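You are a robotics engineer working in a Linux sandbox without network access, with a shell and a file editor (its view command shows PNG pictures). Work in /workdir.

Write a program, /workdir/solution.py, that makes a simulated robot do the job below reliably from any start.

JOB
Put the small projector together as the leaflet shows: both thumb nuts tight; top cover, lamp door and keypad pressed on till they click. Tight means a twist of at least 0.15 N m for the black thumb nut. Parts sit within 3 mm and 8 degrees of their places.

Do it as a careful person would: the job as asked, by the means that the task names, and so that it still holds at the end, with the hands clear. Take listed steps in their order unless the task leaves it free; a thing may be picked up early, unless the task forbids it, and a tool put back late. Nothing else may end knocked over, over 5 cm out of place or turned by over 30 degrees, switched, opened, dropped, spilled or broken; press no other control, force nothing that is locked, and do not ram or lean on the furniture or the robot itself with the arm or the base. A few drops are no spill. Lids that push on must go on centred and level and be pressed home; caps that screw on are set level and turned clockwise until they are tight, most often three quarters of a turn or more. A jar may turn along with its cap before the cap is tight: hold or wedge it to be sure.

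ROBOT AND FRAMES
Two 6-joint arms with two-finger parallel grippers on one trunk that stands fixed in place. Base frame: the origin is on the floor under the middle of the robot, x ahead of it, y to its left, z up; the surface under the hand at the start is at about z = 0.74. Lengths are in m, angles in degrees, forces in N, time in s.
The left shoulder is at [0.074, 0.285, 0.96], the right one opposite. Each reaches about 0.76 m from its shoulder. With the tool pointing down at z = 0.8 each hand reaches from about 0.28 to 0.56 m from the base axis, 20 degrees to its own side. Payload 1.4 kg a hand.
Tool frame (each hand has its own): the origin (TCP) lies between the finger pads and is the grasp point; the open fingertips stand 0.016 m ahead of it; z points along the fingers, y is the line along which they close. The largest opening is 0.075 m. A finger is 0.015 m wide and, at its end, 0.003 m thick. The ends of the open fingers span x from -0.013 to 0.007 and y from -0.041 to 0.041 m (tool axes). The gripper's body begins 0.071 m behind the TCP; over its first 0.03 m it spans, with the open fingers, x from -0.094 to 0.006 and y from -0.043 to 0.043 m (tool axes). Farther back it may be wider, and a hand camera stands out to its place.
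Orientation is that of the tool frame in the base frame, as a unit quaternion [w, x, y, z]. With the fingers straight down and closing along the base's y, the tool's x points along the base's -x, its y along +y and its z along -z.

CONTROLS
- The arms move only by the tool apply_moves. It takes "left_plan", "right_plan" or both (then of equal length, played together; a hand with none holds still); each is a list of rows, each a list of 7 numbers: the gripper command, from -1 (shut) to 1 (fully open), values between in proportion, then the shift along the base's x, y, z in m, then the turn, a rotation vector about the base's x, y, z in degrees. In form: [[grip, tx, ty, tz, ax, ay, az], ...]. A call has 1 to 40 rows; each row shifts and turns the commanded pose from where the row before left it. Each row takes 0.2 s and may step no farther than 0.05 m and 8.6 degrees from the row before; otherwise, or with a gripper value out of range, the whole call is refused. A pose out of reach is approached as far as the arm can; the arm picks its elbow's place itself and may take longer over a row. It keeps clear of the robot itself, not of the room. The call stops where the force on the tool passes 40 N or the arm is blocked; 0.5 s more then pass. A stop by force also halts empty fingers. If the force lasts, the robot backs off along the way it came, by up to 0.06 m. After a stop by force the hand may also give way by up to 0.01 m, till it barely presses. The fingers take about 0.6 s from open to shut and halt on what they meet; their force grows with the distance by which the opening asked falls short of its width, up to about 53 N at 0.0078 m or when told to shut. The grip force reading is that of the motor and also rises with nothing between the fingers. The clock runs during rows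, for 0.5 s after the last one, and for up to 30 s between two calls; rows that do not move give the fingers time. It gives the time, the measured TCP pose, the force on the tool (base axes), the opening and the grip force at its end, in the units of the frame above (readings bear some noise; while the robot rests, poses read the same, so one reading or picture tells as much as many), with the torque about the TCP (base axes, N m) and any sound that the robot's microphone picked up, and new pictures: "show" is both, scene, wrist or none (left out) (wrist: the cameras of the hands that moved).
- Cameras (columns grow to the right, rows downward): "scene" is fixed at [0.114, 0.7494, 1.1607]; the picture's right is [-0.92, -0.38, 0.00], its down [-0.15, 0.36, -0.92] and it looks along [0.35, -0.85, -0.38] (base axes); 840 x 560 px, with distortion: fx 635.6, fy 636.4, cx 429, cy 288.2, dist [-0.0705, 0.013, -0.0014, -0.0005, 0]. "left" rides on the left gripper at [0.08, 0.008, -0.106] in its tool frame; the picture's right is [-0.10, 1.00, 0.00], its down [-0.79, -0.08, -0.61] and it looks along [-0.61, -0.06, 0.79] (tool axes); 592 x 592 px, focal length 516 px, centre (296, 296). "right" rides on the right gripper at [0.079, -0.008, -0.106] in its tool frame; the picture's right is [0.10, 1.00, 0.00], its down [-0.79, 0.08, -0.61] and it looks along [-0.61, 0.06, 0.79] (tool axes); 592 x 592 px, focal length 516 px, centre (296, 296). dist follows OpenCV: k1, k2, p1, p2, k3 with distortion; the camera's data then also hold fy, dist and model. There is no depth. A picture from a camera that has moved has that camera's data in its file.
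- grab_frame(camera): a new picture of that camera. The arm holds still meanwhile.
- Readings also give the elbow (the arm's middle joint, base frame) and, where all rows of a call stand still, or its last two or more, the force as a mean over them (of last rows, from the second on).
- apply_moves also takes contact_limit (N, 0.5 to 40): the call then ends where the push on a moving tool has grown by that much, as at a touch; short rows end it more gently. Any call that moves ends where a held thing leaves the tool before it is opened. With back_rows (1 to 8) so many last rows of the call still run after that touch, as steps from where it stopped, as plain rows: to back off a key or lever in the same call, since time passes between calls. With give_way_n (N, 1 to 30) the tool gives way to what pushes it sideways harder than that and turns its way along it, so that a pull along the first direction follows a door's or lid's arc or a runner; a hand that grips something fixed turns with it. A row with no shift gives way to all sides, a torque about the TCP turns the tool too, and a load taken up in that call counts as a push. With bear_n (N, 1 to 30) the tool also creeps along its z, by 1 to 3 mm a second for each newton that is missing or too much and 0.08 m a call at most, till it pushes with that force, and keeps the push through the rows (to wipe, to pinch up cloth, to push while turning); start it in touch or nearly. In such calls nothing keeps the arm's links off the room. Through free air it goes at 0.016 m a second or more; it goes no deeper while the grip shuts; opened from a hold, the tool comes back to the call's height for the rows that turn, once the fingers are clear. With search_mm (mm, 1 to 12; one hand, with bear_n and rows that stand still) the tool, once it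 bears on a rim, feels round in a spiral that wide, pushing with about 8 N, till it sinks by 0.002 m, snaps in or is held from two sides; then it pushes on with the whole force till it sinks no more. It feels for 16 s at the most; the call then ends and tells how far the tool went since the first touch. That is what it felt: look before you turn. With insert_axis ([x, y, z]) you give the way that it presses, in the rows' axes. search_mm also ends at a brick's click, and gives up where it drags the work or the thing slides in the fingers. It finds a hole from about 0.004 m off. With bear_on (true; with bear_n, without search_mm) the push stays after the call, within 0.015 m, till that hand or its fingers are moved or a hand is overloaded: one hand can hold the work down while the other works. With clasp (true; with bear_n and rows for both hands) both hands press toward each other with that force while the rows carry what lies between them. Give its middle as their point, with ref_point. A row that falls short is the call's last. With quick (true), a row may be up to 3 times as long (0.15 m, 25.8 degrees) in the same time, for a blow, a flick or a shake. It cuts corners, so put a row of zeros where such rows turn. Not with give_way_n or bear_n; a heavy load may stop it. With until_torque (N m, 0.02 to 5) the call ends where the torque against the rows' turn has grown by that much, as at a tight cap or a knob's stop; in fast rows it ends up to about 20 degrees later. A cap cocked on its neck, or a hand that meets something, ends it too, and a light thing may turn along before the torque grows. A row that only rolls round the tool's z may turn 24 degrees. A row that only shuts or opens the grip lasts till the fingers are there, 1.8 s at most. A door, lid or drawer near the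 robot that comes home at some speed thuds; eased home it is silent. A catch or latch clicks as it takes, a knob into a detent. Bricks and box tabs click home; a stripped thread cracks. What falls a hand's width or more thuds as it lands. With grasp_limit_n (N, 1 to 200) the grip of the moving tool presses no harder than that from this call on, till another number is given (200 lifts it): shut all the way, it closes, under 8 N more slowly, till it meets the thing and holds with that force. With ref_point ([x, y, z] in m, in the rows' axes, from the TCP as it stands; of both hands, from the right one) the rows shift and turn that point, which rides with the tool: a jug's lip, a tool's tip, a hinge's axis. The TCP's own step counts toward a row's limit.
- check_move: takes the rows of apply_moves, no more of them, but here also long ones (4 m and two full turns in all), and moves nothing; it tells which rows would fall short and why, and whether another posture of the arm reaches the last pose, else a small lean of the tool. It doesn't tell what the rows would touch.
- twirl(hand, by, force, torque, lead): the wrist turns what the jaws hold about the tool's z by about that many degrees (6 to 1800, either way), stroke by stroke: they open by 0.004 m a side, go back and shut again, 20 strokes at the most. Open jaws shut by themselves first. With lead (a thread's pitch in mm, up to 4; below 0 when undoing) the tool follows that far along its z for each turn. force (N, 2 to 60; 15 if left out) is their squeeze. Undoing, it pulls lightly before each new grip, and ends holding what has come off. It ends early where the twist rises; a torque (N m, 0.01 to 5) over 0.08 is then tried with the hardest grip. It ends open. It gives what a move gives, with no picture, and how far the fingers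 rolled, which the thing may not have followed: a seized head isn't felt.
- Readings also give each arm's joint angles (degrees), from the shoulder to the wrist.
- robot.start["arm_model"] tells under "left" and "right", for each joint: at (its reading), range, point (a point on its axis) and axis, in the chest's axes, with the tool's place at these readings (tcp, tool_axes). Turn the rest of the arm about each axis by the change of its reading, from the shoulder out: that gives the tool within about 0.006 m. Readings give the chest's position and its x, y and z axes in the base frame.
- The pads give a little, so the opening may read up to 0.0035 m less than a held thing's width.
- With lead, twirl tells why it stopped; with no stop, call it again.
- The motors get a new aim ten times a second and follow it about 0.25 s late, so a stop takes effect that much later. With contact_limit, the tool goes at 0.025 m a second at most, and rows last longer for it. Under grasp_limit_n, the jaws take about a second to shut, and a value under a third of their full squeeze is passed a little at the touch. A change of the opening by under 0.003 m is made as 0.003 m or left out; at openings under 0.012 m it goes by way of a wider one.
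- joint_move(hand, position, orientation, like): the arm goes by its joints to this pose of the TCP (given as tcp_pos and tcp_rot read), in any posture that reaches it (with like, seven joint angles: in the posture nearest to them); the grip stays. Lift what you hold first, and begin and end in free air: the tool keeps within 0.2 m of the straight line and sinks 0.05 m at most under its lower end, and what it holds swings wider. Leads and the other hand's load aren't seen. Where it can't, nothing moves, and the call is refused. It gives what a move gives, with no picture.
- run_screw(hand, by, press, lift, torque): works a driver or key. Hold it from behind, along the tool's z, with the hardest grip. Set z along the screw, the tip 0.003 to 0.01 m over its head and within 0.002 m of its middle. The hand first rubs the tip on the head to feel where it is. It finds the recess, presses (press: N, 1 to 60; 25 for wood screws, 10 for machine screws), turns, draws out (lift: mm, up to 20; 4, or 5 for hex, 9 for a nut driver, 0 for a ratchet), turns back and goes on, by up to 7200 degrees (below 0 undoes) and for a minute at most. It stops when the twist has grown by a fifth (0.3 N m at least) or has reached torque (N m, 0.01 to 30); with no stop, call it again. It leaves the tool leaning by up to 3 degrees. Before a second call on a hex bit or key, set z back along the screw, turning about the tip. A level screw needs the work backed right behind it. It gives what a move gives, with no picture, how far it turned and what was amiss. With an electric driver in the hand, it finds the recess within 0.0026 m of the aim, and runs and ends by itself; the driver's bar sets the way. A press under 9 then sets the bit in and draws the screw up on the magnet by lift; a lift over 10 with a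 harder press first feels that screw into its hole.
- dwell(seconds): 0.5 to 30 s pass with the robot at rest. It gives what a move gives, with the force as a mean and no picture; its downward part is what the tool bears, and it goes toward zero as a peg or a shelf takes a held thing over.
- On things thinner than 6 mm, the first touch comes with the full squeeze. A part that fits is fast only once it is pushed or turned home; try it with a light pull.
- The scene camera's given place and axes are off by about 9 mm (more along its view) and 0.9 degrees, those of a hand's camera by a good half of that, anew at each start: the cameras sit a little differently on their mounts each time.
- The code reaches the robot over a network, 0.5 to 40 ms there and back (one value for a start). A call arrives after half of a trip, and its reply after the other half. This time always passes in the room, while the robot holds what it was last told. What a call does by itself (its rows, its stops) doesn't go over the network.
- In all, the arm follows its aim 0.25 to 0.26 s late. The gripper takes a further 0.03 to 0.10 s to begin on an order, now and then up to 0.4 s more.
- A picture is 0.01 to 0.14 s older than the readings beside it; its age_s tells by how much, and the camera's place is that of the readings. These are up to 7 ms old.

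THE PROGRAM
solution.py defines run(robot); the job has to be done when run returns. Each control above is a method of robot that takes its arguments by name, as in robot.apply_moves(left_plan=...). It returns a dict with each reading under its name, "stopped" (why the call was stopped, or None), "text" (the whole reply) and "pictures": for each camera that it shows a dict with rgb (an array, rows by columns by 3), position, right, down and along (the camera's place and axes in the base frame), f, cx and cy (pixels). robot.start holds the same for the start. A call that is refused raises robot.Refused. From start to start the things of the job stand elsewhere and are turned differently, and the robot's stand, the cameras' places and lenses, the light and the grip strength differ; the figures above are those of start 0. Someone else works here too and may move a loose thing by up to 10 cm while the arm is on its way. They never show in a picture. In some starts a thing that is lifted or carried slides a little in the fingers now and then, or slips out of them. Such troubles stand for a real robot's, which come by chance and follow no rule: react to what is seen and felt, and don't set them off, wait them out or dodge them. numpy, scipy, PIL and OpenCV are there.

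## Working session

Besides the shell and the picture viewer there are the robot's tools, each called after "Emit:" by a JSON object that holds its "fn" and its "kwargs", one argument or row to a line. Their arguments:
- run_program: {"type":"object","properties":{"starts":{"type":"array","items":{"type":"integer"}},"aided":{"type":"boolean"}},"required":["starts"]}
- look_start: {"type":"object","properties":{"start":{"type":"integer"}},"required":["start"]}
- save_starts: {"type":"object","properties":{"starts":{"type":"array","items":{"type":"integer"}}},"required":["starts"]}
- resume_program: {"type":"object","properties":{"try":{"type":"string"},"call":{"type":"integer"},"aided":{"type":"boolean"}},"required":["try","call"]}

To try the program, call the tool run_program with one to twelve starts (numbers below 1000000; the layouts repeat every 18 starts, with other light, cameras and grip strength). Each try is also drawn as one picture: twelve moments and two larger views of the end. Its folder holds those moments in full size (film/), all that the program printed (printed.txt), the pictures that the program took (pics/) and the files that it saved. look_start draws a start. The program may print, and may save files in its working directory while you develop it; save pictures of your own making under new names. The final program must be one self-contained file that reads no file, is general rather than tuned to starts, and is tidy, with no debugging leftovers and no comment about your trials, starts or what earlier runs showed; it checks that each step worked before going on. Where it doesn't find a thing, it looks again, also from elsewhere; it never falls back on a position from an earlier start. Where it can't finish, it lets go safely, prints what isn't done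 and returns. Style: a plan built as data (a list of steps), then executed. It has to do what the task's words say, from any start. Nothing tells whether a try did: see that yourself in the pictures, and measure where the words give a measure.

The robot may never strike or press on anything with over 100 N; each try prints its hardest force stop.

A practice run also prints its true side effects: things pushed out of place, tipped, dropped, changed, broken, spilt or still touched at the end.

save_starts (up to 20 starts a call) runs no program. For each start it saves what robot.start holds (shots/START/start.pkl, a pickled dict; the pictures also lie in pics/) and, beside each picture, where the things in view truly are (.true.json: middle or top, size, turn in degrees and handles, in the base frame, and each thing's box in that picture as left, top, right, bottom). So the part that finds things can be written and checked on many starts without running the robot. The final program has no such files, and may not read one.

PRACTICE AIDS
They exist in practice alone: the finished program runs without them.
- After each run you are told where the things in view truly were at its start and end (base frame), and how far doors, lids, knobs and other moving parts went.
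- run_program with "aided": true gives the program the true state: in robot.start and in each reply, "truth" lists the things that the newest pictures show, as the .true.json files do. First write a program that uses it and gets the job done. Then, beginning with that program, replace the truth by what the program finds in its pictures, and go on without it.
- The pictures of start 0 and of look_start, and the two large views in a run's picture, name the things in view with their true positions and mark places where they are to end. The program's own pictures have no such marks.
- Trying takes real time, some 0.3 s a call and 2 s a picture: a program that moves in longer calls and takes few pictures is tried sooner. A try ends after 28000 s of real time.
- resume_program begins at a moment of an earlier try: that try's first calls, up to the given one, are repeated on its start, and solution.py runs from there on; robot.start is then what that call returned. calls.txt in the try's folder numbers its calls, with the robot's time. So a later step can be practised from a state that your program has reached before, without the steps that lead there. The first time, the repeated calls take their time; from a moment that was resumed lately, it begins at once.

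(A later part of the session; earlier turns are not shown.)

```bash
cd /workdir && cat src/h_plan.py src/k_run.py
```

```text
# ------------------------------------------------- choosing grips and routes

# x, y and the height of the fingertips on the part, direction of closing, width (mm), and a cost
GRIPS = {
    "wheel": [(0, 0, 30, 0, 44, 0), (0, 0, 30, 90, 8, 0.8)],
    "optics": [(0, y, 20, 0, 56, cost) for y, cost in ((-6, 0), (4, 0.5), (15, 2), (-16, 1))] + [(0, 9.3, 35.5, 90, 24, 1.5)],
    "fan": [(0, 0, 34, 0, 50, 0), (0, 0, 34, 90, 15, 0.8), (-17, 0, 34, 90, 15, 2)],
    "lamp": [(0, 0, 36.5, 0, 8, 0.2), (0, 0, 21, 90, 46, 0), (0, 0, 21, 0, 46, 0.3),
             (0, -16, 24, 0, 46, 2), (16, 0, 24, 90, 46, 2)],
    "ballast": [(0, 0, 22, 0, 56, 0), (0, 0, 20, 90, 12, 0.5)],
    "blower": [(x, 0, 6.5, 90, 46, (x / 12) ** 2) for x in (-9, 0, 9, 16)],
    "mains": [(0, 0, 9, 90, 26, 0), (0, 0, 12, 0, 27.4, 1)],
    "filter": [(0, 0, 27, 0, 50, 0), (0, 0, 28, 90, 10, 0.8)],
    "speaker": [(0, 0, 17, 0, 36, 0), (0, 0, 17, 90, 12, 0.8)],
    "spacer": [(0, 0, 14, 0, 12, 0)],
    "video": [(0, 0, 6, 90, 23.4, 0), (0, 0, 6, 0, 24, 0.5)],
    "nut": [(0, 0, 10, 0, 22.4, 0)],
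    "keypad": [(0, 0, 6.8, 90, 31, 0), (0, 0, 6.8, 0, 49, 0.3)],
    "door": [(0, 0, 10.2, 90, 6.8, 0), (0, 0, 10.2, 0, 30.4, 0.5)],
    "cover": [(30, 61.5, 33, 90, 27, 0), (-46, -66.5, 33, 90, 17, 0.5), (-88.5, -34, 33, 0, 33, 1), (78.5, 35, 33, 0, 53, 1)],
    "case": [(x, s * 73.5, 13, 90, 3, abs(x) / 80) for x in (-75, -40, -10, 20, 75) for s in BOTH if (x, s) != (20, -1)]
            + [(s * 103.5, y, 13, 0, 3, 1) for y in (-50, 6) for s in BOTH],
}
TILTS = (-20, -10, 0, 10, 18, 25, 32, 38, 44, 50, 56, 62)
FINGERTIP = np.array([0.0, 0.0, 0.016])
TIGHT_ROOM = 0.0025
HOP = 3.0
YAWS = np.arange(0, 360, 15)


class Grip:
    """The tool's pose in a part's frame, the width between the fingers, and a cost."""

    def __init__(self, G, width, cost=0.0):
        self.G, self.width, self.cost = G, width, cost

    def opening(self, room):
        return float(np.clip(self.width + 2 * room, 0.0125, FULL_OPENING))

    def clearance(self, relief, T):
        return relief.clearance(carry(T @ self.G, gripper_points(self.opening(TIGHT_ROOM))))


def upright_grip(spot, yaw, tilt, width, cost):
    R = tool_turn(yaw, tilt)
    tip = np.asarray(spot, float) + (0, 0, 6 * abs(np.sin(np.radians(tilt))))
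    tip[:2] += rz(yaw)[:2, 0] * 5 * np.sin(np.radians(tilt))
    return Grip(pose(tip / 1000 - R @ FINGERTIP, R), width / 1000, cost)


@functools.cache
def grips_of(kind):
    """The grips on an upright part, but for those that its symmetry repeats."""
    own = Relief([(KINDS[kind].shape, np.eye(4))], ground=0.0)
    ways = (90, -90) if KINDS[kind].symmetry == 1 else (90,)
    grips = [upright_grip((x, y, z), angle + way, tilt, width, cost)
             for x, y, z, angle, width, cost in GRIPS[kind] for way in ways for tilt in TILTS]
    return [grip for grip in grips if grip.clearance(own, np.eye(4))]


def righting_grips(thing):
    """Grips on a part that lies on its side; they close along the axis about which it stands up."""
    up = np.r_[thing.T[2, :2], 0] / length(thing.T[2, :2])
    axis, corners, grips = np.cross(up, (0, 0, 1)), thing.shape.solids[0].corners, []
    tip = corners.mean(0) * (1, 1, 1.4) + up * max(0.0, 0.0068 - np.ptp(corners @ up) / 2)
    for way in BOTH:
        for tilt in np.radians((34, 40, 45, 50, 56)):
            z = -np.cos(tilt) * up - (0, 0, np.sin(tilt))
            R = np.c_[np.cross(way * axis, z), way * axis, z]
            grips.append(Grip(pose(tip - R @ FINGERTIP, R), float(np.ptp(corners @ axis))))
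    return grips


def copies(kind, T):
    """The poses in which a part looks as it does at T."""
    count = KINDS[kind].symmetry
    return np.array([T @ flat(0, 0, 0, 360 * k / count) for k in range(count)])


def strain(arm, T):
    """Costs for how awkward true tool poses are for the arm; infinite where they are out of reach."""
    x = arm.eye.numbers
    read = T @ inv(arm.eye.mount @ twisted(np.eye(4), x[12:18]) @ arm.eye.fingers)
    read[..., :3, 3] -= x[7:10] / 1000
    posture = posture_of(arm.side, read)
    spare = LONGEST - np.hypot(posture[1], np.maximum(-posture[2], posture[2] + 0.05))
    q = np.moveaxis(joints_at(arm.side, posture), 0, -1) - x[:6]
    room = np.minimum(q - JOINT_LOW, JOINT_HIGH - q).min(-1)
    camera = T[..., 0, :3] @ CAMERA_SPOT + T[..., 0, 3]
    cost = (2 * np.maximum(0, 1 - spare / 0.04) ** 2 + np.maximum(0, 1 - room / 15) + np.maximum(0, 0.26 - posture[1]) / 0.05
            + (np.maximum(0, np.abs(posture[4]) - 20) / 25) ** 2)
    return np.where((spare > 0) & (room > 3) & (camera > 0.228) & (posture[1] > 0.16), cost, np.inf)


def tilt_of(T):
    """How far tool poses are tilted toward their camera's side."""
    return -np.degrees(np.arcsin(np.clip(T[..., 2, 0], -1, 1)))


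def bench_cost(arm, T):
    return strain(arm, T) + (tilt_of(T) / 55) ** 2


def seat_cost(arm, kind, T):
    """Costs for tool poses that put a part into its place; a nut needs an upright hand that can turn."""
    cost = strain(arm, T) + ((tilt_of(T) + 3) / 17) ** 2
    if kind != "nut":
        return cost
    stroke = np.max([strain(arm, T @ flat(0, 0, 0, angle)) for angle in (-50, 50)], 0)
    return np.where(np.abs(tilt_of(T)) < 2.5, cost + stroke, np.inf)


def swing_of(arm, T):
    """The angles between which the hand can roll about its own axis from a pose."""
    angles = np.arange(-240, 241, 5)
    blocked = strain(arm, T @ np.array([flat(0, 0, 0, angle) for angle in angles])) > 3.5
    return angles[blocked & (angles <= 0)].max(initial=-240) + 15, angles[blocked & (angles >= 0)].min(initial=240) - 15


def cheapest(bounds, extra, most=400):
    """The index at which bounds plus a costly extra is least, and that sum."""
    best, least = None, np.inf
    order = np.argsort(bounds, axis=None)[:most]
    for index in zip(*np.unravel_index(order, bounds.shape)):
        if bounds[index] >= least:
            break
        value = bounds[index] + extra(*index)
        if value < least:
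            best, least = index, value
    return best, least


def spots_for(kind, room, bench, step=0.024):
    """Upright poses on the bench, by places and yaws, and how far each keeps from what is in the way."""
    every = round(step / bench.CELL)
    places = bench.points[::every, ::every][room[::every, ::every] > 0.004]
    places = places[np.min([np.hypot(*(places - shoulder(side)[:2]).T) for side in SIDES.values()], 0) < 0.62]
    poses = np.array([[flat(0, 0, BENCH, yaw) for yaw in YAWS]] * len(places)).reshape(-1, len(YAWS), 4, 4)
    poses[..., :2, 3] = places[:, None]
    foot = np.unique(box_points(KINDS[kind].shape, 0.012)[:, :2], axis=0)
    turned = np.array([foot @ rz(yaw)[:2, :2].T for yaw in YAWS])
    return poses, np.array([room[bench.cells(turned + place)].min(1) for place in places]).reshape(-1, len(YAWS))


class Route:
    """The ways of a thing to its goals: straight, or by way of free spots where it is gripped anew."""

    def __init__(self, job, thing, goals, final, reserved=()):
        """With reserved, a scene that is yet to come about, the thing is only to be moved out of its way."""
        self.job, self.thing, self.goals, self.final = job, thing, goals, final
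        scene = [(t.shape, t.T) for t in job.world.known(thing) if not t.rides_with(thing)]
        self.scene, self.relief, self.spots_only = scene + list(reserved), Relief(scene), bool(reserved)
        self.around_goal = Relief(reserved) if reserved else self.relief
        self.hands = [(arm, grip) for arm in job.arms.values() for grip in grips_of(thing.sort)]
        self.spots = self.onward = None

    def to_goal(self, arm, grip):
        """The best goal for a thing held so, and its cost."""
        index, cost = cheapest(self.final(arm, self.goals @ grip.G),
                               lambda k: SQUEEZE_COST[grip.clearance(self.around_goal, self.goals[k])], 40)
        return index and self.goals[index], cost

    def study_spots(self):
        """For each free spot, the cost of going on from there with each hand and grip."""
        bench, count = self.job.bench, self.thing.kind.symmetry
        poses, margins = spots_for(self.thing.sort, bench.room(self.scene), bench)
        roomy = margins.max(1) > 0.016
        self.spots, margins = poses[roomy], margins[roomy]
        self.crowding = np.where(margins > 0.016, 1.5 * np.maximum(0, 1 - margins / 0.05) ** 2, np.inf)
        costs = np.stack([bench_cost(arm, self.spots @ grip.G) for arm, grip in self.hands], -1)
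        gripping = np.array([grip.cost for _, grip in self.hands])
        ahead = np.array([self.to_goal(*hand)[1] for hand in self.hands])
        for _ in range(2):
            self.onward = (costs + gripping + ahead).reshape(len(costs), count, len(YAWS) // count, len(self.hands))
            remaining = np.tile(self.onward.min((1, 3)), count) + self.crowding + HOP
            ahead = np.minimum(ahead, (costs + remaining[..., None]).min((0, 1), initial=np.inf))
        self.remaining = remaining

    def to_spot(self, arm, grip):
        """The best free spot for a thing held so, and the cost of the whole way from there."""
        if self.spots is None:
            self.study_spots()

        def squeezes(place, yaw):
            onward = self.onward[place, :, yaw % self.onward.shape[2]]
            turned = self.spots[place, yaw % self.onward.shape[2]::self.onward.shape[2]]
            again = cheapest(onward, lambda k, m: SQUEEZE_COST[self.hands[m][1].clearance(self.relief, turned[k])], 12)[1]
            return SQUEEZE_COST[grip.clearance(self.relief, self.spots[place, yaw])] + again - onward.min()

        index, cost = cheapest(bench_cost(arm, self.spots @ grip.G) + self.remaining, squeezes, 30)
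        return index and self.spots[index], cost

    def destination(self, arm, grip):
        """Where a thing held so should go next, whether that is a goal, and the cost."""
        goal, straight = (None, np.inf) if self.spots_only else self.to_goal(arm, grip)
        spot, roundabout = (None, np.inf) if straight < HOP + 1 else self.to_spot(arm, grip)
        return (goal, True, straight) if straight <= roundabout else (spot, False, roundabout)

    def first_grip(self, shunned=()):
        """The arm and grip with which to take the thing, its pose as that grip sees it, and the cost."""
        thing, options = self.thing, []
        lying = lean_of(thing.T) > 45
        starts = thing.T[None] if lying else copies(thing.sort, thing.T)
        hands = [(arm, grip) for arm in self.job.arms.values() for grip in righting_grips(thing)] if lying else self.hands
        for arm, grip in hands:
            tools = starts @ grip.G
            repeats = sum((np.abs(tools - T).max((1, 2)) < 0.1) * 2.5 for T in shunned)
            index, cost = cheapest(bench_cost(arm, tools) + grip.cost + repeats,
                                   lambda k: SQUEEZE_COST[grip.clearance(self.relief, starts[k])])
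            if index:
                options.append((cost, arm, grip, starts[index]))
        best = (None, None, None, np.inf)
        for spots in (False, True):
            for cost, arm, grip, start in sorted(options, key=lambda option: option[0]):
                if cost + HOP * spots < best[3] and (spots or not self.spots_only):
                    total = cost + (self.to_spot if spots else self.to_goal)(arm, grip)[1]
                    best = (arm, grip, start, total) if total < best[3] else best
        return best


def seated_scene(T, before):
    """The case at T with all that goes into it before the named part."""
    names = list(SEATS)[:list(SEATS).index(before)]
    return [(KINDS["case"].shape, T)] + [(KINDS[name.split()[0]].shape, T @ SEATS[name].in_case) for name in names]


def work_costs(job, places):
    """For poses of the case, the summed cost of fitting all parts that are still loose."""
    total = np.zeros(len(places))
    loose = [job.world[name] for name in SEATS if not job.world[name].fitted]
    for thing in sorted(loose, key=lambda thing: thing.sort != "nut"):
        relief, alive = Relief(seated_scene(np.eye(4), thing.name), ground=0.0), np.isfinite(total)
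        seats = copies(thing.sort, SEATS[thing.name].in_case)[::3 if thing.kind.symmetry == ROUND else 1]
        least = np.full(alive.sum(), np.inf)
        for grip in grips_of(thing.sort):
            if not -15 < tilt_of(grip.G) < (1 if thing.sort == "nut" else 35):
                continue
            at_hand = thing.known and lean_of(thing.T) < 45
            fetch = {arm: min(HOP + 1.5, bench_cost(arm, copies(thing.sort, thing.T) @ grip.G).min() if at_hand else np.inf)
                     for arm in job.arms.values()}
            for seat in seats:
                squeeze = SQUEEZE_COST[grip.clearance(relief, seat)] + grip.cost
                for arm in fetch if np.isfinite(squeeze) else ():
                    least = np.minimum(least, seat_cost(arm, thing.sort, places[alive] @ (seat @ grip.G)) + squeeze + fetch[arm])
        total[alive] += np.minimum(least, 25)
        total[total > total.min() + 60] = np.inf
    return total


def in_the_way(thing, places, margin=0.02):
    """Whether a thing stands where the case would at each of these poses."""
    rim = np.unique(box_points(thing.shape, 0.03)[:, :2], axis=0)
    rim = carry(thing.T, np.c_[rim, np.full(len(rim), thing.kind.middle[2])])
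    local = (rim[:, :2] - places[..., None, :2, 3]) @ places[..., :2, :2]
    return np.any(np.all(np.abs(local) < KINDS["case"].size[:2] / 2 + margin, -1), -1)


def best_case_place(job):
    """Where the case should stand for the work: its present pose, if moving it is not worth the trouble."""
    world, case = job.world, job.world["case"]
    others = [t for t in world.known(case) if t.parent is not case]
    fixed = [t for t in others if t.sort in ("holder", "cover", "leaflet")]
    places, margins = spots_for("case", job.bench.room([(t.shape, t.T) for t in fixed]), job.bench, 0.02)
    places, margins = places[margins > 0.018], margins[margins > 0.018]
    moving = np.min([bench_cost(arm, case.T @ grip.G) + bench_cost(arm, places @ grip.G) + grip.cost
                     for arm in job.arms.values() for grip in grips_of("case")
                     if np.isfinite(strain(arm, case.T @ grip.G))] + [np.full(len(places), np.inf)], 0)
    moving += HOP + np.maximum(0, 1 - margins / 0.04) * 2
    moving += sum(in_the_way(thing, places) * (HOP + 1) for thing in others if thing not in fixed)
    places, moving = np.concatenate([case.T[None], places[np.isfinite(moving)]]), np.r_[0, moving[np.isfinite(moving)]]
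    return places[np.argmin(moving + work_costs(job, places))]


class Lookouts:
    """Tool poses high over the bench, their costs, and how well each shows each place on the bench."""

    def __init__(self, arm, view, places):
        poses = np.array([pose((x, y, z), tool_turn(np.degrees(np.arctan2(y - 0.3 * arm.side, x - 0.06)) + by, tilt))
                          for x in np.arange(0.28, 0.64, 0.07) for y in np.arange(-0.15, 0.56, 0.07) * arm.side
                          for z in (0.92, 1.0) for by in range(-90, 91, 30) for tilt in (-20, -5, 10, 25)])
        costs = strain(arm, poses)
        self.poses, self.costs, self.places = poses[costs < 2.5], costs[costs < 2.5], places
        self.view, self.to_camera = view.without_colours(), inv(arm.eye.fingers)
        self.blind = cv2.dilate(np.pad(view.hidden, 1, constant_values=1).astype(np.uint8), disc(30))[1:-1, 1:-1]
        self.shown = np.array([self.shown_from(T) for T in self.poses], np.float32)

    def shown_from(self, T):
        camera = T @ self.to_camera
        column, row = np.clip(self.view.pixels(carry(inv(camera), self.places)), 0, np.array(self.view.size) - 1).astype(int).T
        sight = self.places - camera[:3, 3]
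        distance = np.linalg.norm(sight, axis=1)
        return ((1 - self.blind[row, column]) * np.clip((0.65 - distance) / 0.2, 0, 1)
                * np.clip((-sight[:, 2] / distance - 0.42) / 0.25, 0, 1))

    def best(self, T, interest, puzzling, costs):
        """The index of the lookout that shows the most for the way to it from T, and that gain.

        Puzzling things, of which it is not known which way they face, should be seen from that side."""
        gains = self.shown @ interest
        for thing in puzzling:
            sight = thing.middle - (self.poses @ self.to_camera)[:, :3, 3]
            side = np.abs(sight @ thing.T[:3, 1]) / np.linalg.norm(sight, axis=1)
            gains += 40 * side ** 2 * self.shown[:, np.linalg.norm(self.places - thing.middle, axis=1).argmin()]
        way = np.linalg.norm(self.poses[:, :3, 3] - T[:3, 3], axis=1) + 0.2 * np.linalg.norm(self.poses[:, :3, 0] - T[:3, 0], axis=1)
        gains /= 1 + 0.1 * costs + 0.5 * way
        return gains.argmax(), gains.max()


# ---------------------------------------------------------------- the plan

Step = collections.namedtuple("Step", "words action parts")
ATTEMPTS = 14

PLAN = [
    Step("find all the parts", Job.survey, ()),
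    Step("set the bottom case where the hands can work in it", Job.place_case, ()),
    Step("fit the colour wheel", Job.fit, ("wheel",)),
    Step("fit the optical unit", Job.fit, ("optics",)),
    Step("fit the exhaust fan", Job.fit, ("fan",)),
    Step("fit the lamp", Job.fit, ("lamp",)),
    Step("fit the blower", Job.fit, ("blower",)),
    Step("fit the ballast card", Job.fit, ("ballast",)),
    Step("fit the mains board", Job.fit, ("mains",)),
    Step("fit the filter", Job.fit, ("filter",)),
    Step("fit the loudspeaker", Job.fit, ("speaker",)),
    Step("put on the first spacer", Job.fit, ("spacer 1",)),
    Step("put on the second spacer", Job.fit, ("spacer 2",)),
    Step("put on the video board", Job.fit, ("video",)),
    Step("put on the first thumb nut", Job.fit, ("nut 1",)),
    Step("tighten the first thumb nut", Job.tighten, ("nut 1",)),
    Step("put on the second thumb nut", Job.fit, ("nut 2",)),
    Step("tighten the second thumb nut", Job.tighten, ("nut 2",)),
    Step("put on the top cover", Job.fit, ("cover",)),
    Step("press the top cover home", Job.press, ("cover",)),
    Step("put in the keypad", Job.fit, ("keypad",)),
    Step("press the keypad home", Job.press, ("keypad",)),
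    Step("put on the lamp door", Job.fit, ("door",)),
    Step("press the lamp door home", Job.press, ("door",)),
]
LAST_STEP = Step("take the hands clear", Job.stand_clear, ())


def carry_out(job, step):
    """Works at a step till it is seen to be done; returns why it is not, if so."""
    job.shunned, why, trouble = [], "it did not come right", None
    for _ in range(ATTEMPTS):
        try:
            if trouble is not None:
                job.recover(getattr(trouble, "thing", None))
            trouble = None
            if step.action(job, *step.parts):
                return None
        except (Trouble, job.robot.Refused) as error:
            why, trouble = str(error), error
        except Impossible as error:
            return str(error)
    return why


def run(robot):
    job = Job(robot)
    for index, step in enumerate(PLAN):
        why = carry_out(job, step)
        if why:
            print(f"Could not {step.words}: {why}.")
            print("Not done:", "; ".join(step.words for step in PLAN[index:]))
            break
    else:
        print("The projector is put together.")
    why = carry_out(job, LAST_STEP)
    if why:
        print(f"Could not {LAST_STEP.words}: {why}.")
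```

```bash
cd /workdir && cat src/c_parts.py src/f_room.py; cat dev/trace.py dev/rep.py
```

```text
# ---------------------------------------------- the parts and the gripper (mm)

BOTH = (1, -1)
BLACK, WHITE, FINGER_GREY = (36, 38, 41), (208, 214, 222), (62, 63, 68)
CASE_GREY, HOLDER_GREY = (172, 175, 182), (168, 172, 175)
FEET, FLOOR, BOSS, RIM, POST_TOP, STUD_TOP = 5.0, 8.0, 14.0, 23.8, 31.0, 48.0
BOARD_LEVEL, NUT_LEVEL, COVER_HEIGHT = 38.0, 39.6, 43.0
STUDS = [(-31, 36), (72, 36)]
WALLS = [(105, (72, 75)), ((-105, 14), (-75, -72)), ((56, 105), (-75, -72)), ((-105, -102), 75), ((102, 105), 75)]

# bay: middle, half size of the label, its colour, half size of the part, height of the brackets
BAYS = {
    "wheel": ((-8, -28), (5.5, 16), (55, 58, 60), (4, 22), 12),
    "optics": ((35, -28), (22, 8), (112, 114, 118), (28, 23), 5),
    "fan": ((-88, -30), (8, 19), (50, 52, 54), (7.5, 25), 12),
    "lamp": ((-46, -34), (17, 8), (215, 115, 70), (23, 23), 5),
    "blower": ((-66, 28), (17, 8), (70, 92, 158), (23, 23), 5),
    "ballast": ((-60, 63), (22, 4), (135, 55, 55), (28, 2.5), 12),
    "mains": ((20, 36), (34, 8), (165, 137, 75), (40, 25), 5),
    "filter": ((88, -28), (6.5, 19), (215, 218, 214), (5, 25), 12),
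    "speaker": ((90, 36), (7.5, 12), (95, 77, 62), (6, 18), 12),
}


def brackets(middle, half, span, colour, trust):
    """Four corner brackets round a part; those of a slim part join into two clips."""
    (x, y), a, b = middle, half[0] + 0.45, half[1] + 0.45
    leg_x, leg_y = (a, 4) if a < 10 else (4, b) if b < 10 else (7, 7)
    solids = []
    for s in BOTH:
        for t in BOTH:
            solids += [box((x + s * a, x + s * (a + 2.9)), (y + t * (b - leg_y), y + t * (b + 2.9)), span, colour, 0.6, trust),
                       box((x + s * (a - leg_x), x + s * (a + 2.9)), (y + t * b, y + t * (b + 2.9)), span, colour, 0.6, trust)]
    return solids


def case_solids(parts=0):
    """The case; its floor gets less light the more parts it holds."""
    dim, wall = lambda colour: np.multiply(colour, 1 - 0.05 * parts), (FEET + 1, RIM)
    solids = [box(105, 75, (FEET, FLOOR - 0.1), CASE_GREY, trust=0), box(102, 72, (FEET + 1, FLOOR), dim(CASE_GREY), trust=0)]
    solids += [box(x, y, wall, CASE_GREY, 0.5) for x, y in WALLS]
    solids += [box((s * 95, s * 102), (t * 65, t * 72), (FEET + 1, POST_TOP), CASE_GREY, 1.4, 0.5) for s in BOTH for t in BOTH]
    for (x, y), (a, b), colour, half, height in BAYS.values():
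        solids.append(box((x - a, x + a), (y - b, y + b), (FLOOR, FLOOR + 0.1), dim(colour)))
        solids += brackets((x, y), half, (FLOOR, FLOOR + height), dim(CASE_GREY) * 0.93, 0.7 - 0.03 * parts)
    for stud in STUDS:
        solids += [rod(stud, 4.2, (FLOOR, BOSS), dim(CASE_GREY), trust=0.3),
                   rod(stud, 2.4, (FLOOR, STUD_TOP), (190, 192, 195), bevel=0.8, trust=0.3, n=10)]
    return solids


def cover_solids():
    top = (COVER_HEIGHT - 3, COVER_HEIGHT)
    strips = [(104.6, (-74.6, -58)), ((-104.6, -72), (-58, -10)), ((-20, 104.6), (-58, -10)), (104.6, (-10, 22)),
              ((-104.6, 8), (22, 48)), ((52, 104.6), (22, 48)), (104.6, (48, 74.6))]
    return ([box(x, y, top, WHITE) for x, y in strips] + [box(x, y, (0, top[0]), WHITE, 0.3) for x, y in WALLS]
            + [box((14, 56), (-75, -72), (24, top[0]), WHITE, 0.3)])


def holder_solids():
    solids = [box(38, 105, (2.7, FLOOR), HOLDER_GREY, 0.5)]
    for slot, half in enumerate([(25, 7.5), (18, 6), (22, 4), (28, 2.5), (25, 5)]):
        solids += brackets((0, 42 * (slot - 2)), half, (FLOOR, 16), HOLDER_GREY, 0.3)
    return solids


def leaflet_solids():
    """The leaflet leans back on its stand by 30 degrees."""
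    return [Solid(*(rectangle((z * 0.577, z * 0.577 + 5), 220, z) for z in (low, low + 26)), (235, 235, 235), trust=0)
            for low in range(0, 260, 26)]


def wheel_solids():
    solids = [box(22, 4, (0, 46), BLACK, 0.4), rod((0, 25), 6, 4.2, (185, 188, 188), 1, trust=0.4)]
    for k, colour in enumerate([(95, 95, 195), (80, 160, 100), (190, 95, 95)] * 2):
        arc = np.radians(60 * k + np.arange(0, 61, 15))
        for s in BOTH:
            sector = [(0, 25), *np.c_[-s * 17 * np.cos(arc), 25 + 17 * np.sin(arc)]]
            solids.append(prism(sector, (s * 3.5, s * 4.1), colour, 1, trust=0.4))
    return solids


def optics_solids():
    solids = [box(28, 23, (0, 34), (116, 122, 130), 0.6), box(20, (-2.7, 21.3), (34, 43), (110, 116, 121), trust=0.2)]
    solids += [rod((0, 19), radius, span, colour, 1, bevel) for radius, span, colour, bevel in (
        (13, (-23, -35), BLACK, 0), (15, (-35, -44.5), (50, 54, 58), 0), (16.4, (-44.5, -60.4), (54, 58, 63), 1))]
    return solids + [rod((s * 22, -16), 2.8, (34, 35), (165, 170, 175), trust=0.2, n=10) for s in BOTH]


def mains_solids():
    solids = [box(40, 25, (0, 2), (135, 115, 72), 0.2), box(13.7, 5.3, (2, 22.5), (48, 50, 48), 0.3),
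              box(10.8, 13, (2, 21.3), (165, 148, 62), 1.8, 0.5)]
    for s in BOTH:
        solids += [rod((s * 27, s * 11), 6.7, (2, 20), (58, 66, 100), bevel=0.5),
                   rod((s * 27, s * 11), 5.7, (19, 20.1), (155, 166, 175), trust=0.5),
                   box((s * 19, s * 35), (-s * 7, -s * 17), (2, 16.8), (120, 124, 126), trust=0.3)]
    return solids


def video_solids():
    solids = [box(60, 22, (0, 1.6), (60, 112, 78), 0.1), box(12, 11.7, (1.6, 16), (24, 27, 27))]
    for s in BOTH:
        solids += [box((s * 18.5, s * 31.5), (s * 3.5, s * 16.5), (1.6, 4), (40, 43, 43)),
                   box((s * 18, s * 36), (-s * 12, -s * 18), (1.6, 7), (185, 190, 172), 0.4, 0.3),
                   rod((s * 51.5, 0), 2.8, (1, 1.65), (50, 72, 90), trust=0.3)]
    return solids


def keypad_solids():
    solids = [box(24.5, 15.5, (4.7, 11), (38, 41, 46), 1.4), box(21.5, 12.5, (0, 4.7), (12, 16, 22)),
              rod((0, 0), 5, (10, 12), (48, 88, 160))]
    return solids + [box((s * 11, s * 21), (t * 3, t * 11), (10, 12), (122, 128, 138), 0.1) for s in BOTH for t in BOTH]


class Kind:
    """A kind of thing: its title, its model, and how many turns about z leave it looking the same."""

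    def __init__(self, title, solids, symmetry):
        self.title, self.shape, self.symmetry = title, Shape(solids, 0.8 if len(solids) < 12 else 1.2), symmetry
        self.size = self.shape.high - self.shape.low
        self.middle = (self.shape.high + self.shape.low) / 2


ROUND = 24
KINDS = {
    "case": Kind("bottom case", case_solids(), 1),
    "cover": Kind("top cover", cover_solids(), 1),
    "holder": Kind("module holder", holder_solids(), 1),
    "leaflet": Kind("leaflet", leaflet_solids(), 1),
    "wheel": Kind("colour wheel", wheel_solids(), 2),
    "optics": Kind("optical unit", optics_solids(), 1),
    "fan": Kind("exhaust fan", [box(25, 7.5, (0, 50), (30, 33, 37), 0.4),
                                rod((0, 25), 8, (0, -7.6), (165, 175, 180), 1, trust=0.1)], 1),
    "lamp": Kind("lamp", [box(23, 23, (0, 35), BLACK, 0.4), box(4, 17, (35, 48), (145, 76, 46), 1),
                          rod((0, 18.6), 14.4, 23.3, (103, 150, 200), 0), box(15, 23.3, (9, 29), (108, 116, 120), trust=0)], 2),
    "ballast": Kind("ballast card", [box(28, 2.5, (0, 36), (128, 60, 60), 0.4), box(4.2, 6, (9, 32), (145, 150, 162), 0.5, 0.5)]
                    + [box((s * 6.5, s * 20), 6.1, (8.4, 28), (150, 125, 58), 0.6) for s in BOTH], 2),
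    "blower": Kind("blower", [box(23, 23, (0, 15.8), (57, 79, 128), 0.5), rod((0, 0), 19, (15, 16), (64, 69, 75)),
                              rod((0, 0), 9.1, (15, 17), (180, 188, 195))], 4),
    "mains": Kind("mains board", mains_solids(), 2),
    "filter": Kind("filter", [box(25, 5, (0, 42), WHITE, 0.4), box(20.7, 5.1, (4, 37.8), (140, 143, 135))], 2),
    "speaker": Kind("loudspeaker", [box(18, 6, (0, 30), (84, 73, 70), 0.5), rod((0, 15.5), 12.1, 6.2, BLACK, 1)], 2),
    "spacer": Kind("spacer", [rod((0, 0), 6, (0, 24), (210, 218, 222)), rod((0, 0), 2.85, (23, 24.05), (113, 115, 115))], ROUND),
    "video": Kind("video board", video_solids(), 2),
    "nut": Kind("thumb nut", [rod((0, 0), 11.4, (8.4, 18), (36, 39, 43)), rod((0, 0), 7.4, (0, 8.4), (12, 15, 19)),
                              rod((0, 0), 2.6, (17, 18.05), (7, 7, 8))], ROUND),
    "keypad": Kind("keypad", keypad_solids(), 2),
    "door": Kind("lamp door", [box(28.5, 26.5, (6, 8.2), (150, 156, 166), 0.35), box(15.2, 3.4, (8.2, 19), (150, 156, 166), 1, 0.5),
                               box(25.5, 23.5, (0, 6), (50, 58, 68), trust=0.3)], 2),
}


class Seat:
    """A part's place: what takes it, its pose there, and from what height (mm) on it is guided."""

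    def __init__(self, host, spot, z, yaw, entry, depth=0.0):
        self.host, self.S = host, flat(spot[0] / 1000, spot[1] / 1000, z / 1000, yaw)
        self.entry, self.depth, self.shallow = entry / 1000, depth / 1000, entry - depth < 4.5
        self.in_case = raised(self.S, RIM / 1000 * (host == "cover"))


SEATS = {name: Seat("case", bay[0], FLOOR, 90 * (bay[3][0] < 10), bay[4]) for name, bay in BAYS.items()}
SEATS.update({f"spacer {k}": Seat("case", stud, BOSS, 0, STUD_TOP - BOSS, 12) for k, stud in enumerate(STUDS, 1)})
SEATS["video"] = Seat("case", np.mean(STUDS, 0), BOARD_LEVEL, 0, STUD_TOP - BOARD_LEVEL)
SEATS.update({f"nut {k}": Seat("case", stud, NUT_LEVEL, 0, STUD_TOP - NUT_LEVEL, 5.6) for k, stud in enumerate(STUDS, 1)})
SEATS["cover"] = Seat("case", (0, 0), RIM, 0, POST_TOP - RIM)
SEATS["keypad"] = Seat("cover", (30, 35), COVER_HEIGHT - 4.7, 0, 4.7)
SEATS["door"] = Seat("cover", (-46, -34), COVER_HEIGHT - 6, 0, 6)

# z, x from, x to, and the y of a finger's inner and outer side beyond half the opening
FINGER_SECTIONS = [(16, -5, 7, 0, 2.5), (0, -18.7, 7.4, 0.5, 5.3), (-12.5, -29.4, 7.7, 0.9, 7.4),
                   (-30, -44, 8.1, 2, 14.1), (-45.6, -64, 8.5, 3, 20.1), (-64.4, -97, 9, 4.2, 26)]


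def gripper_shape(opening, margin=0.0):
    """The fingers and their rail in the tool's frame; with a margin they only serve to hide things."""
    half = opening * 500
    solids = [box((-100, 17), 70, (-80, -68), FINGER_GREY, trust=0)]
    for s in BOTH:
        rings = [rectangle((x0 - margin, x1 + margin), (s * (half + y0 - margin), s * (half + y1 + margin)), z + margin)
                 for z, x0, x1, y0, y1 in FINGER_SECTIONS]
        solids += [Solid(rings[k], rings[k + 1], FINGER_GREY, trust=float(k < 3 and not margin)) for k in range(5)]
    return Shape(solids, 0.6)


# ------------------------------------------------------------ room for the hand

FULL_OPENING = 0.075
MARGINS = (1, 2, 3, 4, 6, 9)
SQUEEZE_COST = {0: np.inf, 1: 7.0, 2: 2.2, 3: 0.9, 4: 0.4, 6: 0.15, 9: 0.0}
CAMERA_SPOT = np.array([0.082, 0.0, -0.109])


def hand_points():
    """Points on the fingers (y as of a shut hand) and on the rail and the camera, with room to spare."""
    sections = np.array(FINGER_SECTIONS)[::-1]
    finger = []
    for z in [*np.arange(16, -30, -3.0), *np.arange(-32, -65, -6.0)]:
        x0, x1, y0, y1 = (np.interp(z, sections[:, 0], column) for column in sections[:, 1:].T)
        step = 3.0 if z > -30 else 6.0
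        finger += [(x, y1, z) for x in np.linspace(x0, x1, int((x1 - x0) / step) + 2)]
        finger += [(x, y, z) for x in (x0, x1) for y in np.linspace(y0, y1, int((y1 - y0) / step) + 2)[:-1]]
    rail = [(x, y, z) for x in range(-102, 23, 8) for y in range(-72, 73, 8) for z in (-56, -90) if z == -56 or x > 10]
    ball = np.mgrid[-3:4, -3:4, -3:4].reshape(3, -1).T
    ball = ball[np.abs(ball).max(1) == 3]
    camera = ball / np.linalg.norm(ball, axis=1)[:, None] * 21 + CAMERA_SPOT * 1000
    return np.array(finger) / 1000, np.vstack([rail, camera]) / 1000


FINGER_POINTS, BODY_POINTS = hand_points()


def gripper_points(opening):
    finger = FINGER_POINTS + (0, opening / 2, 0)
    return np.vstack([finger, finger * (1, -1, 1), BODY_POINTS])


def box_points(shape, step=0.02):
    """Points throughout the box round a shape."""
    lines = [np.linspace(a, b, int((b - a) / step) + 2) for a, b in zip(shape.low, shape.high)]
    return np.stack(np.meshgrid(*lines), -1).reshape(-1, 3)


class Relief:
    """The heights of a scene in cells of 1 mm, widened by each of the margins and, for travel, by more."""

    def __init__(self, scene, ground=BENCH):
        tops = []
        for shape, T in scene:
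            tops += np.split(carry(T, shape.corners), shape.starts[1:])
        everything = np.vstack(tops + [[(0.4, 0, 0)]] * (not tops))[:, :2]
        self.corner = everything.min(0) - 0.03
        self.size = np.ceil((everything.max(0) + 0.03 - self.corner) * 1000).astype(int)
        heights = np.full(self.size[::-1], ground, np.float32)
        for top in sorted(tops, key=lambda top: top[:, 2].max()):
            outline = cv2.convexHull(np.rint((top[:, :2] - self.corner) * 16000).astype(np.int32))
            cv2.fillConvexPoly(heights, outline, float(top[:, 2].max()), shift=4)
        self.layers = []
        for margin in range(1, MARGINS[-1] + 1):
            if margin in MARGINS:
                self.layers.append(heights)
            heights = cv2.dilate(heights, cv2.getStructuringElement(cv2.MORPH_CROSS if margin % 2 else cv2.MORPH_RECT, (3, 3)))
        self.wide, self.top = cv2.dilate(heights, np.ones((25, 25), np.uint8)), float(heights.max())

    def cells(self, points):
        x, y = np.clip(np.rint((points[:, :2] - self.corner) * 1000).astype(int), 0, self.size - 1).T
        return y, x

    def clearance(self, points):
        """About how many mm the points keep from the scene, also while they rise straight up."""
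        points = points[points[:, 2] < self.top + 0.003]
        cells, passed = self.cells(points), 0
        for margin, layer in zip(MARGINS, self.layers):
            if np.any(points[:, 2] < layer[cells] + min(margin, 6) * 0.00025):
                break
            passed = margin
        return passed

    def rise(self, points):
        """How far the points must rise to be above all that is near them."""
        return float(np.max(self.wide[self.cells(points)] - points[:, 2]))


def scene_view(picture):
    K = np.array([[picture["f"], 0, picture["cx"]], [0, picture.get("fy", picture["f"]), picture["cy"]], [0, 0, 1]])
    plain = K.copy()
    plain[1, 1] = picture["f"]
    rgb = cv2.undistort(np.asarray(picture["rgb"]), K, np.asarray(picture.get("dist", np.zeros(5)), float), None, plain)
    return View({**picture, "rgb": rgb}, camera_pose(picture))


class Bench:
    """A grid that tells where the bench may be, where things may stand on it, and where it is bare."""

    CELL, CORNER, SIZE = 0.004, np.array([0.16, -0.72]), (200, 360)
    COARSE = np.s_[3:180:6, 15:-15:6]

    def __init__(self, overview):
        self.points = self.CORNER + np.moveaxis(np.indices(self.SIZE), 0, -1) * self.CELL
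        self.ground = np.dstack([self.points, np.full(self.SIZE, BENCH)]).reshape(-1, 3)
        self.places = self.ground.reshape(*self.SIZE, 3)[self.COARSE].reshape(-1, 3) + (0, 0, 0.01)
        self.votes = np.zeros((2, *self.SIZE))
        shown, bare = self.as_shown(overview, np.zeros(overview.size[::-1], bool))
        _, parts, stats, _ = cv2.connectedComponentsWithStats(cv2.morphologyEx(bare, cv2.MORPH_OPEN, disc(2)))
        top = cv2.findNonZero((parts == 1 + stats[1:, 4].argmax()).astype(np.uint8))
        self.top = cv2.fillConvexPoly(np.zeros(self.SIZE, np.uint8), cv2.boxPoints(cv2.minAreaRect(top)).astype(np.int32), 1)
        taken = cv2.morphologyEx(cv2.erode(self.top, disc(3)) & shown & (1 - bare), cv2.MORPH_OPEN, disc(1))
        first_row = top[..., 1].min()
        self.top[first_row:] |= 1 - shown[first_row:]
        self.possible = cv2.dilate(self.top, disc(10))
        self.promise = np.maximum(cv2.dilate(taken, disc(6)), 0.2 * cv2.dilate(self.top, disc(4)))

    def as_shown(self, view, hidden):
        """The cells that a view shows, and those that it shows bare."""
        seen = carry(inv(view.camera), self.ground)
        pixels = view.pixels(seen)
        column, row = np.clip(np.rint(pixels), 0, np.array(view.size) - 1).astype(int).T
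        shown = view.inside(pixels, 3) & (seen[:, 2] > 0.05) & ~hidden[row, column]
        return np.array([shown, shown & (view.bare[row, column] > 0.5)], np.uint8).reshape(2, *self.SIZE)

    def note(self, view, scene):
        self.votes += self.as_shown(view, view.hidden | view.cover(scene, 8))

    def cells(self, points):
        index = np.clip(np.rint((points[..., :2] - self.CORNER) / self.CELL).astype(int), 0, np.array(self.SIZE) - 1)
        return index[..., 0], index[..., 1]

    def covered(self, scene):
        grid = np.zeros(self.SIZE, np.uint8)
        for shape, T in scene:
            x, y = self.cells(carry(T, shape.corners))
            cv2.fillConvexPoly(grid, cv2.convexHull(np.c_[y, x].astype(np.int32)), 1)
        return grid

    def leaflet_pose(self, scene):
        """The leaflet's foot is where a wide stretch that is not bare begins behind the things."""
        taken = np.sign(self.votes[0] - 2 * self.votes[1]) * cv2.erode(self.top, disc(8))
        taken = np.where(self.covered(scene), -1, taken).astype(np.float32)
        offsets, best = np.moveaxis(np.mgrid[-35:36, -65:66], 0, -1) * self.CELL, []
        for yaw in range(-15, 16, 3):
            x, y = np.moveaxis(offsets @ rz(yaw)[:2, :2], -1, 0)
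            pattern = (np.abs(y) < 0.22) * (x > -0.02) * (x < 0.06) * np.sign(x)
            scores = cv2.filter2D(taken, -1, pattern.astype(np.float32), borderType=cv2.BORDER_CONSTANT)
            scores[self.points[..., 0] < 0.5] = -np.inf
            best.append((scores.max(), flat(*self.points.reshape(-1, 2)[scores.argmax()], BENCH, yaw)))
        return max(best, key=lambda item: item[0])[1]

    def room(self, scene=()):
        """For each cell, how far it is from the bench's edge and from these things."""
        bare = (self.votes[1] > 0.55 * self.votes[0]).astype(np.uint8)
        bare = np.where(self.votes[0] > 0, cv2.morphologyEx(bare, cv2.MORPH_CLOSE, disc(1)), cv2.morphologyEx(bare, cv2.MORPH_CLOSE, disc(12)))
        return cv2.distanceTransform(np.pad(bare & (1 - self.covered(scene)), 1), cv2.DIST_L2, 5)[1:-1, 1:-1] * self.CELL

# ======== development instrumentation
import pickle,time,traceback,os,io,zlib,sys
np.set_printoptions(precision=1,suppress=True,linewidth=200)
DEV=dict(log=[],t=0.0,truth={},verbose=False,t0=time.time(),out=None,brief=[],n=0,step=0)
def say(*a):
    if DEV['out'] is None: DEV['out']=open('trace.txt','w')
    print(f"{DEV['t']:6.1f}",*a,file=DEV['out'],flush=True)
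def extra(o): return {k:v for k,v in o.items() if not k.startswith('stopped in') and not any(k.startswith(p) for p in('left_','right_','chest','truth','pictures','text','time_s')) and 'allow a turn' not in k and 'so far' not in k and v}
class Proxy:
    def __init__(s,r): s._r=r; s.start=r.start; s.Refused=r.Refused
    def __getattr__(s,n):
        f=getattr(s._r,n)
        def call(**k):
            o=f(**k); DEV['t']=o.get('time_s',DEV['t']); DEV['n']+=1
            if n=='grab_frame': DEV['truth']=o.get('truth')
            elif extra(o): say('      !',n,{a:b for a,b in k.items() if 'plan' not in a},extra(o))
            return o
        return call
def wrap_(cls,name,before=None,after=None):
    f=getattr(cls,name)
    def g(self,*a,**k):
        c=before(self,*a,**k) if before else None
        r=f(self,*a,**k)
        if after: after(self,r,c,*a,**k)
        return r
    setattr(cls,name,g)
_obs=Map.observe
def observe_(self,view,thing,slack=None):
    T=thing.T; f=_obs(self,view,thing,slack); d=twist(f.T,T)
    if f.count>=25 and (DEV['verbose'] or not thing.fitted or thing.sort in('nut','cover')): view.__dict__.setdefault('notes',[]).append(f"{thing.name}{'' if slack is None else '~'} {f.share:.2f}/{f.count}"+(f" s{f.surprise:.0f}" if f.surprise>8 else '')+(f" d{length(d[:3]):.1f},{length(d[3:]):.1f}")+('' if f.good else ' REJ'))
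    return f
Map.observe=observe_
def snap(job,arm,view):
    DEV['log'].append(dict(t=DEV['t'],hand=arm.hand,jpg=cv2.imencode('.jpg',np.clip(view.raw,0,255).astype(np.uint8),[1,94])[1],f=view.f,centre=view.centre,cam=view.camera,tool=arm.T,read=view.read,opening=arm.opening,things={t.name:t.T for t in job.world.known()},truth=DEV['truth'],held=arm.held and arm.held.name,parts=sum(t.fitted for t in job.world.known())))
def after_see(job,r,c,arm,*w):
    snap(job,arm,job.view); say(f"    see#{len(DEV['log'])-1}",' | '.join(getattr(job.view,'notes',[])))
wrap_(Scout,'see',after=after_see)
def after_scan(job,r,c,arm):
    snap(job,arm,job.view); say(f"    scan#{len(DEV['log'])-1}",arm.hand,' '.join(f'{t.name}:{t.merit:.1f}' for t in r),'| missing',len(job.missing()))
wrap_(Scout,'scan',after=after_scan)
def note(x): DEV['brief'].append(x)
wrap_(Scout,'find',before=lambda j,t:(say('  FIND',t.name),note('F')))
wrap_(Scout,'chart',after=lambda j,r,c,v:(say('  CHART',[t.name for t in j.missing()],{t.name:(*(t.T[:3,3]*1000).round().astype(int).tolist(),round(yaw_of(t.T)),round(lean_of(t.T))) for t in j.world.known()}),note(f'{len(v)}v')))
wrap_(Arm,'settle',before=lambda a,*x,**k:DEV['t'],after=lambda a,r,c,T,*x,**k:say('    settled',a.miss(T),'%.0fs'%(DEV['t']-c)))
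wrap_(Arm,'descend',after=lambda a,r,c,T,*x,**k:say('    descended',a.miss(T)))
wrap_(Arm,'push',after=lambda a,r,c,T:say('    pushed',r,twist(a.T,T)))
wrap_(Arm,'set_grip',after=lambda a,r,c,o,**k:o==0 and say('    closed %.1f'%(a.opening*1000),a.reply[a.hand+'_grasp_force']))
wrap_(Job,'pick',before=lambda j,a,t,g,s:say('  PICK',t.name,a.hand,'at',s[:2,3]*1000,'tilt %.0f w %.0f'%(tilt_of(s@g.G),g.width*1000)))
wrap_(Job,'set_down',before=lambda j,a,T:(say('  SET',a.held.name,T[:2,3]*1000,round(yaw_of(T))),note('h')))
wrap_(Job,'insert',before=lambda j,a,S:say('  INSERT',a.held.name,a.hand,'tilt %.0f'%tilt_of(S@inv(a.held.local))))
wrap_(Job,'feel_in',after=lambda j,r,c,a,goal,*e:(say('    felt',r,twist(a.T,goal(0)),a.reply[a.hand+'_contact_force']),r or note('x')))
def after_seated(j,r,c,t,rest):
    S=min(copies(t.sort,rest),key=lambda S:gap_between(t.local,S)[1]); say('    seated' if r else '    NOT SEATED',twist(t.local,S)); r or note('N')
wrap_(Job,'is_seated',after=after_seated)
def after_play(a,r,c,path,*x,**k): DEV.setdefault('moves',[]).append(dict(t=DEV['t'],side=a.side,before=c,aim=a.aim,read=a.read,F=a.reply[a.hand+'_contact_force'],M=a.reply[a.hand+'_wrist_torque'],why=r,held=a.held and a.held.name,opening=a.opening))
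wrap_(Arm,'play',before=lambda a,*x,**k:(a.aim,a.read),after=after_play)
wrap_(Map,'could_be_at',after=lambda w,r,c,t,h,S:say('    could be',r,w.relation(t,h,S)[0],np.sqrt(np.diag(w.relation(t,h,S)[2]))))
wrap_(Job,'stir',before=lambda j,a,T,*x:twist(a.T,T)[:3],after=lambda j,r,c,a,T,*x:(say('    stirred',c,'->',twist(a.T,T),a.force),note('s')))
wrap_(Job,'stroke',after=lambda j,r,c,a,at,*x:say('    stroke',round(r[0]),r[1],twist(a.T,at(r[0])),a.force,a.torque,'%.1f'%(a.opening*1000)))
wrap_(Job,'snug_up',after=lambda j,r,c,a,*x:say('    snug',r,a.torque,x[-1]))
def before_recover(j,*a):
    say('  RECOVER',a and a[0] and a[0].name); note('T')
wrap_(Job,'recover',before=before_recover)
_ti=Trouble.__init__
def ti_(s,*a): _ti(s,*a); say('  TROUBLE',*a)
Trouble.__init__=ti_
SHARED={**{id(k):('kind',n) for n,k in KINDS.items()},**{id(k.shape):('shape',n) for n,k in KINDS.items()}}
class Pk(pickle.Pickler):
    def persistent_id(s,o):
        if isinstance(o,Proxy): return ('robot',0)
        if isinstance(o,type) and globals().get(o.__name__) is o and o is not Rotation: return ('cls',o.__name__)
        return SHARED.get(id(o))
def dump(job,i):
    j=copy.copy(job); j.view=j.fits=None; j.lookouts={a:l.view for a,l in job.lookouts.items()}; j.bench=copy.copy(job.bench); j.bench.points=j.bench.ground=None
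    c=job.world['case']; sh,c.shape=c.shape,None; b=io.BytesIO(); Pk(b).dump(j); c.shape=sh
    pickle.dump(dict(step=i,t=DEV['t'],job=zlib.compress(b.getvalue())),open(f'state{i}.pkl','wb'))
def restore(robot,blob):
    d=pickle.loads(blob)
    class Up(pickle.Unpickler):
        def persistent_load(s,p): return robot if p[0]=='robot' else globals()[p[1]] if p[0]=='cls' else KINDS[p[1]] if p[0]=='kind' else KINDS[p[1]].shape
    j=Up(io.BytesIO(zlib.decompress(d['job']))).load(); b=j.bench; DEV['t']=d['t']
    b.points=b.CORNER+np.moveaxis(np.indices(b.SIZE),0,-1)*b.CELL; b.ground=np.dstack([b.points,np.full(b.SIZE,BENCH)]).reshape(-1,3)
    j.lookouts={a:Lookouts(a,v,b.places) for a,v in j.lookouts.items()}
    j.world['case'].shape=Shape(case_solids(min(12,sum(t.fitted for t in j.world.known()))))
    return j,d['step']
def save_logs():
    pickle.dump(DEV['log'],open('log.pkl','wb')); pickle.dump(DEV.get('moves'),open('moves.pkl','wb'))
_carry=carry_out
def carry_out(job,step):
    i=PLAN.index(step) if step in PLAN else 99
    if i>DEV.get('stop',99) and i<99: return 'stopped for the test'
    say('STEP',i,step.words,'call',DEV['n']); DEV['step']=i; note(f' {i}:')
    if 0<i<99: dump(job,i)
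    return _carry(job,step)
_run=run
def run(robot):
    global Job
    robot=Proxy(robot)
    try:
        if 'BLOB' in globals():
            job,first=restore(robot,BLOB)
            if 'patch' in globals(): patch(job)
            for step in PLAN[first:]:
                why=carry_out(job,step)
                if why: print('FAILED',step.words,why); break
            carry_out(job,LAST_STEP)
        else: _run(robot)
    except Exception: traceback.print_exc(file=sys.stdout); say(traceback.format_exc())
    finally:
        save_logs(); import re; print(re.sub(r' \d+:(?= |$)','',''.join(DEV['brief'])),'| step',DEV['step'],'real %.0f cpu %.0f'%(time.time()-DEV['t0'],time.process_time()))
# replay of logged scans (log.pkl) through Scout.scan:  rep.py RUN.START [first last] -v
exec(open('/workdir/dev/show.py').read().split("if __name__")[0])
def scout_for(run):
    L=load(run); s=int(run.split('.')[1]); import os
    class R:
        start=pickle.load(open(f'/workdir/shots/{s if os.path.exists(f"/workdir/shots/{s}") else s%18}/start.pkl','rb'))
        def grab_frame(camera):
            l=R.l; C=l['read']@j.world.eyes[camera].mount
            return dict(pictures={camera:dict(rgb=cv2.imdecode(l['jpg'],1),f=l['f'],cx=l['centre'][0]+.5,cy=l['centre'][1]+.5,position=C[:3,3],right=C[:3,0],down=C[:3,1],along=C[:3,2])})
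    j=Scout(R); j.R=R
    for l in L[::-1]: j.world.eyes[l['hand']].fingers=inv(l['cam'])@l['tool']
    return j,L
def feed(j,l):
    a=j.arms[l['hand']]; j.R.l=l; a.opening=l['opening']; a.read=l['read']; return a
def scans_of(run):
    import re; r,s=run.split('.'); t=open(glob.glob(f'/workdir/runs/{int(r):03d}_start{s}/trace.txt')[0]).read().split('CHART')[0]
    return [int(x) for x in re.findall(r'scan#(\d+)',t)]
if sys.argv[0].endswith('rep.py'):
    for run in [a for a in sys.argv[1:] if a[0]!='-']:
        j,L=scout_for(run); t0=time.time(); n=None; S=scans_of(run)
        for i in S:
            c=j.scan(feed(j,L[i]))
            if '-v' in sys.argv: print(i,' '.join(f'{t.name}:{t.merit:.1f}' for t in c),'|',[t.name for t in j.missing()][:4])
            if n is None and not j.missing(): n=i
        j.ground_all(); last=L[min(len(L)-1,S[-1]+1)]['things']
        print(run,'views',len(S),'complete at',n,'%.0fs'%(time.time()-t0),[t.name for t in j.missing()],[(t.name,(t.T[:3,3]*1000).round().astype(int).tolist(),round(lean_of(t.T))) for t in j.world.known() if t.name in last and t.sort not in('nut','spacer') and gap_between(t.T,last[t.name])[0]>.006 or lean_of(t.T)>3])
```

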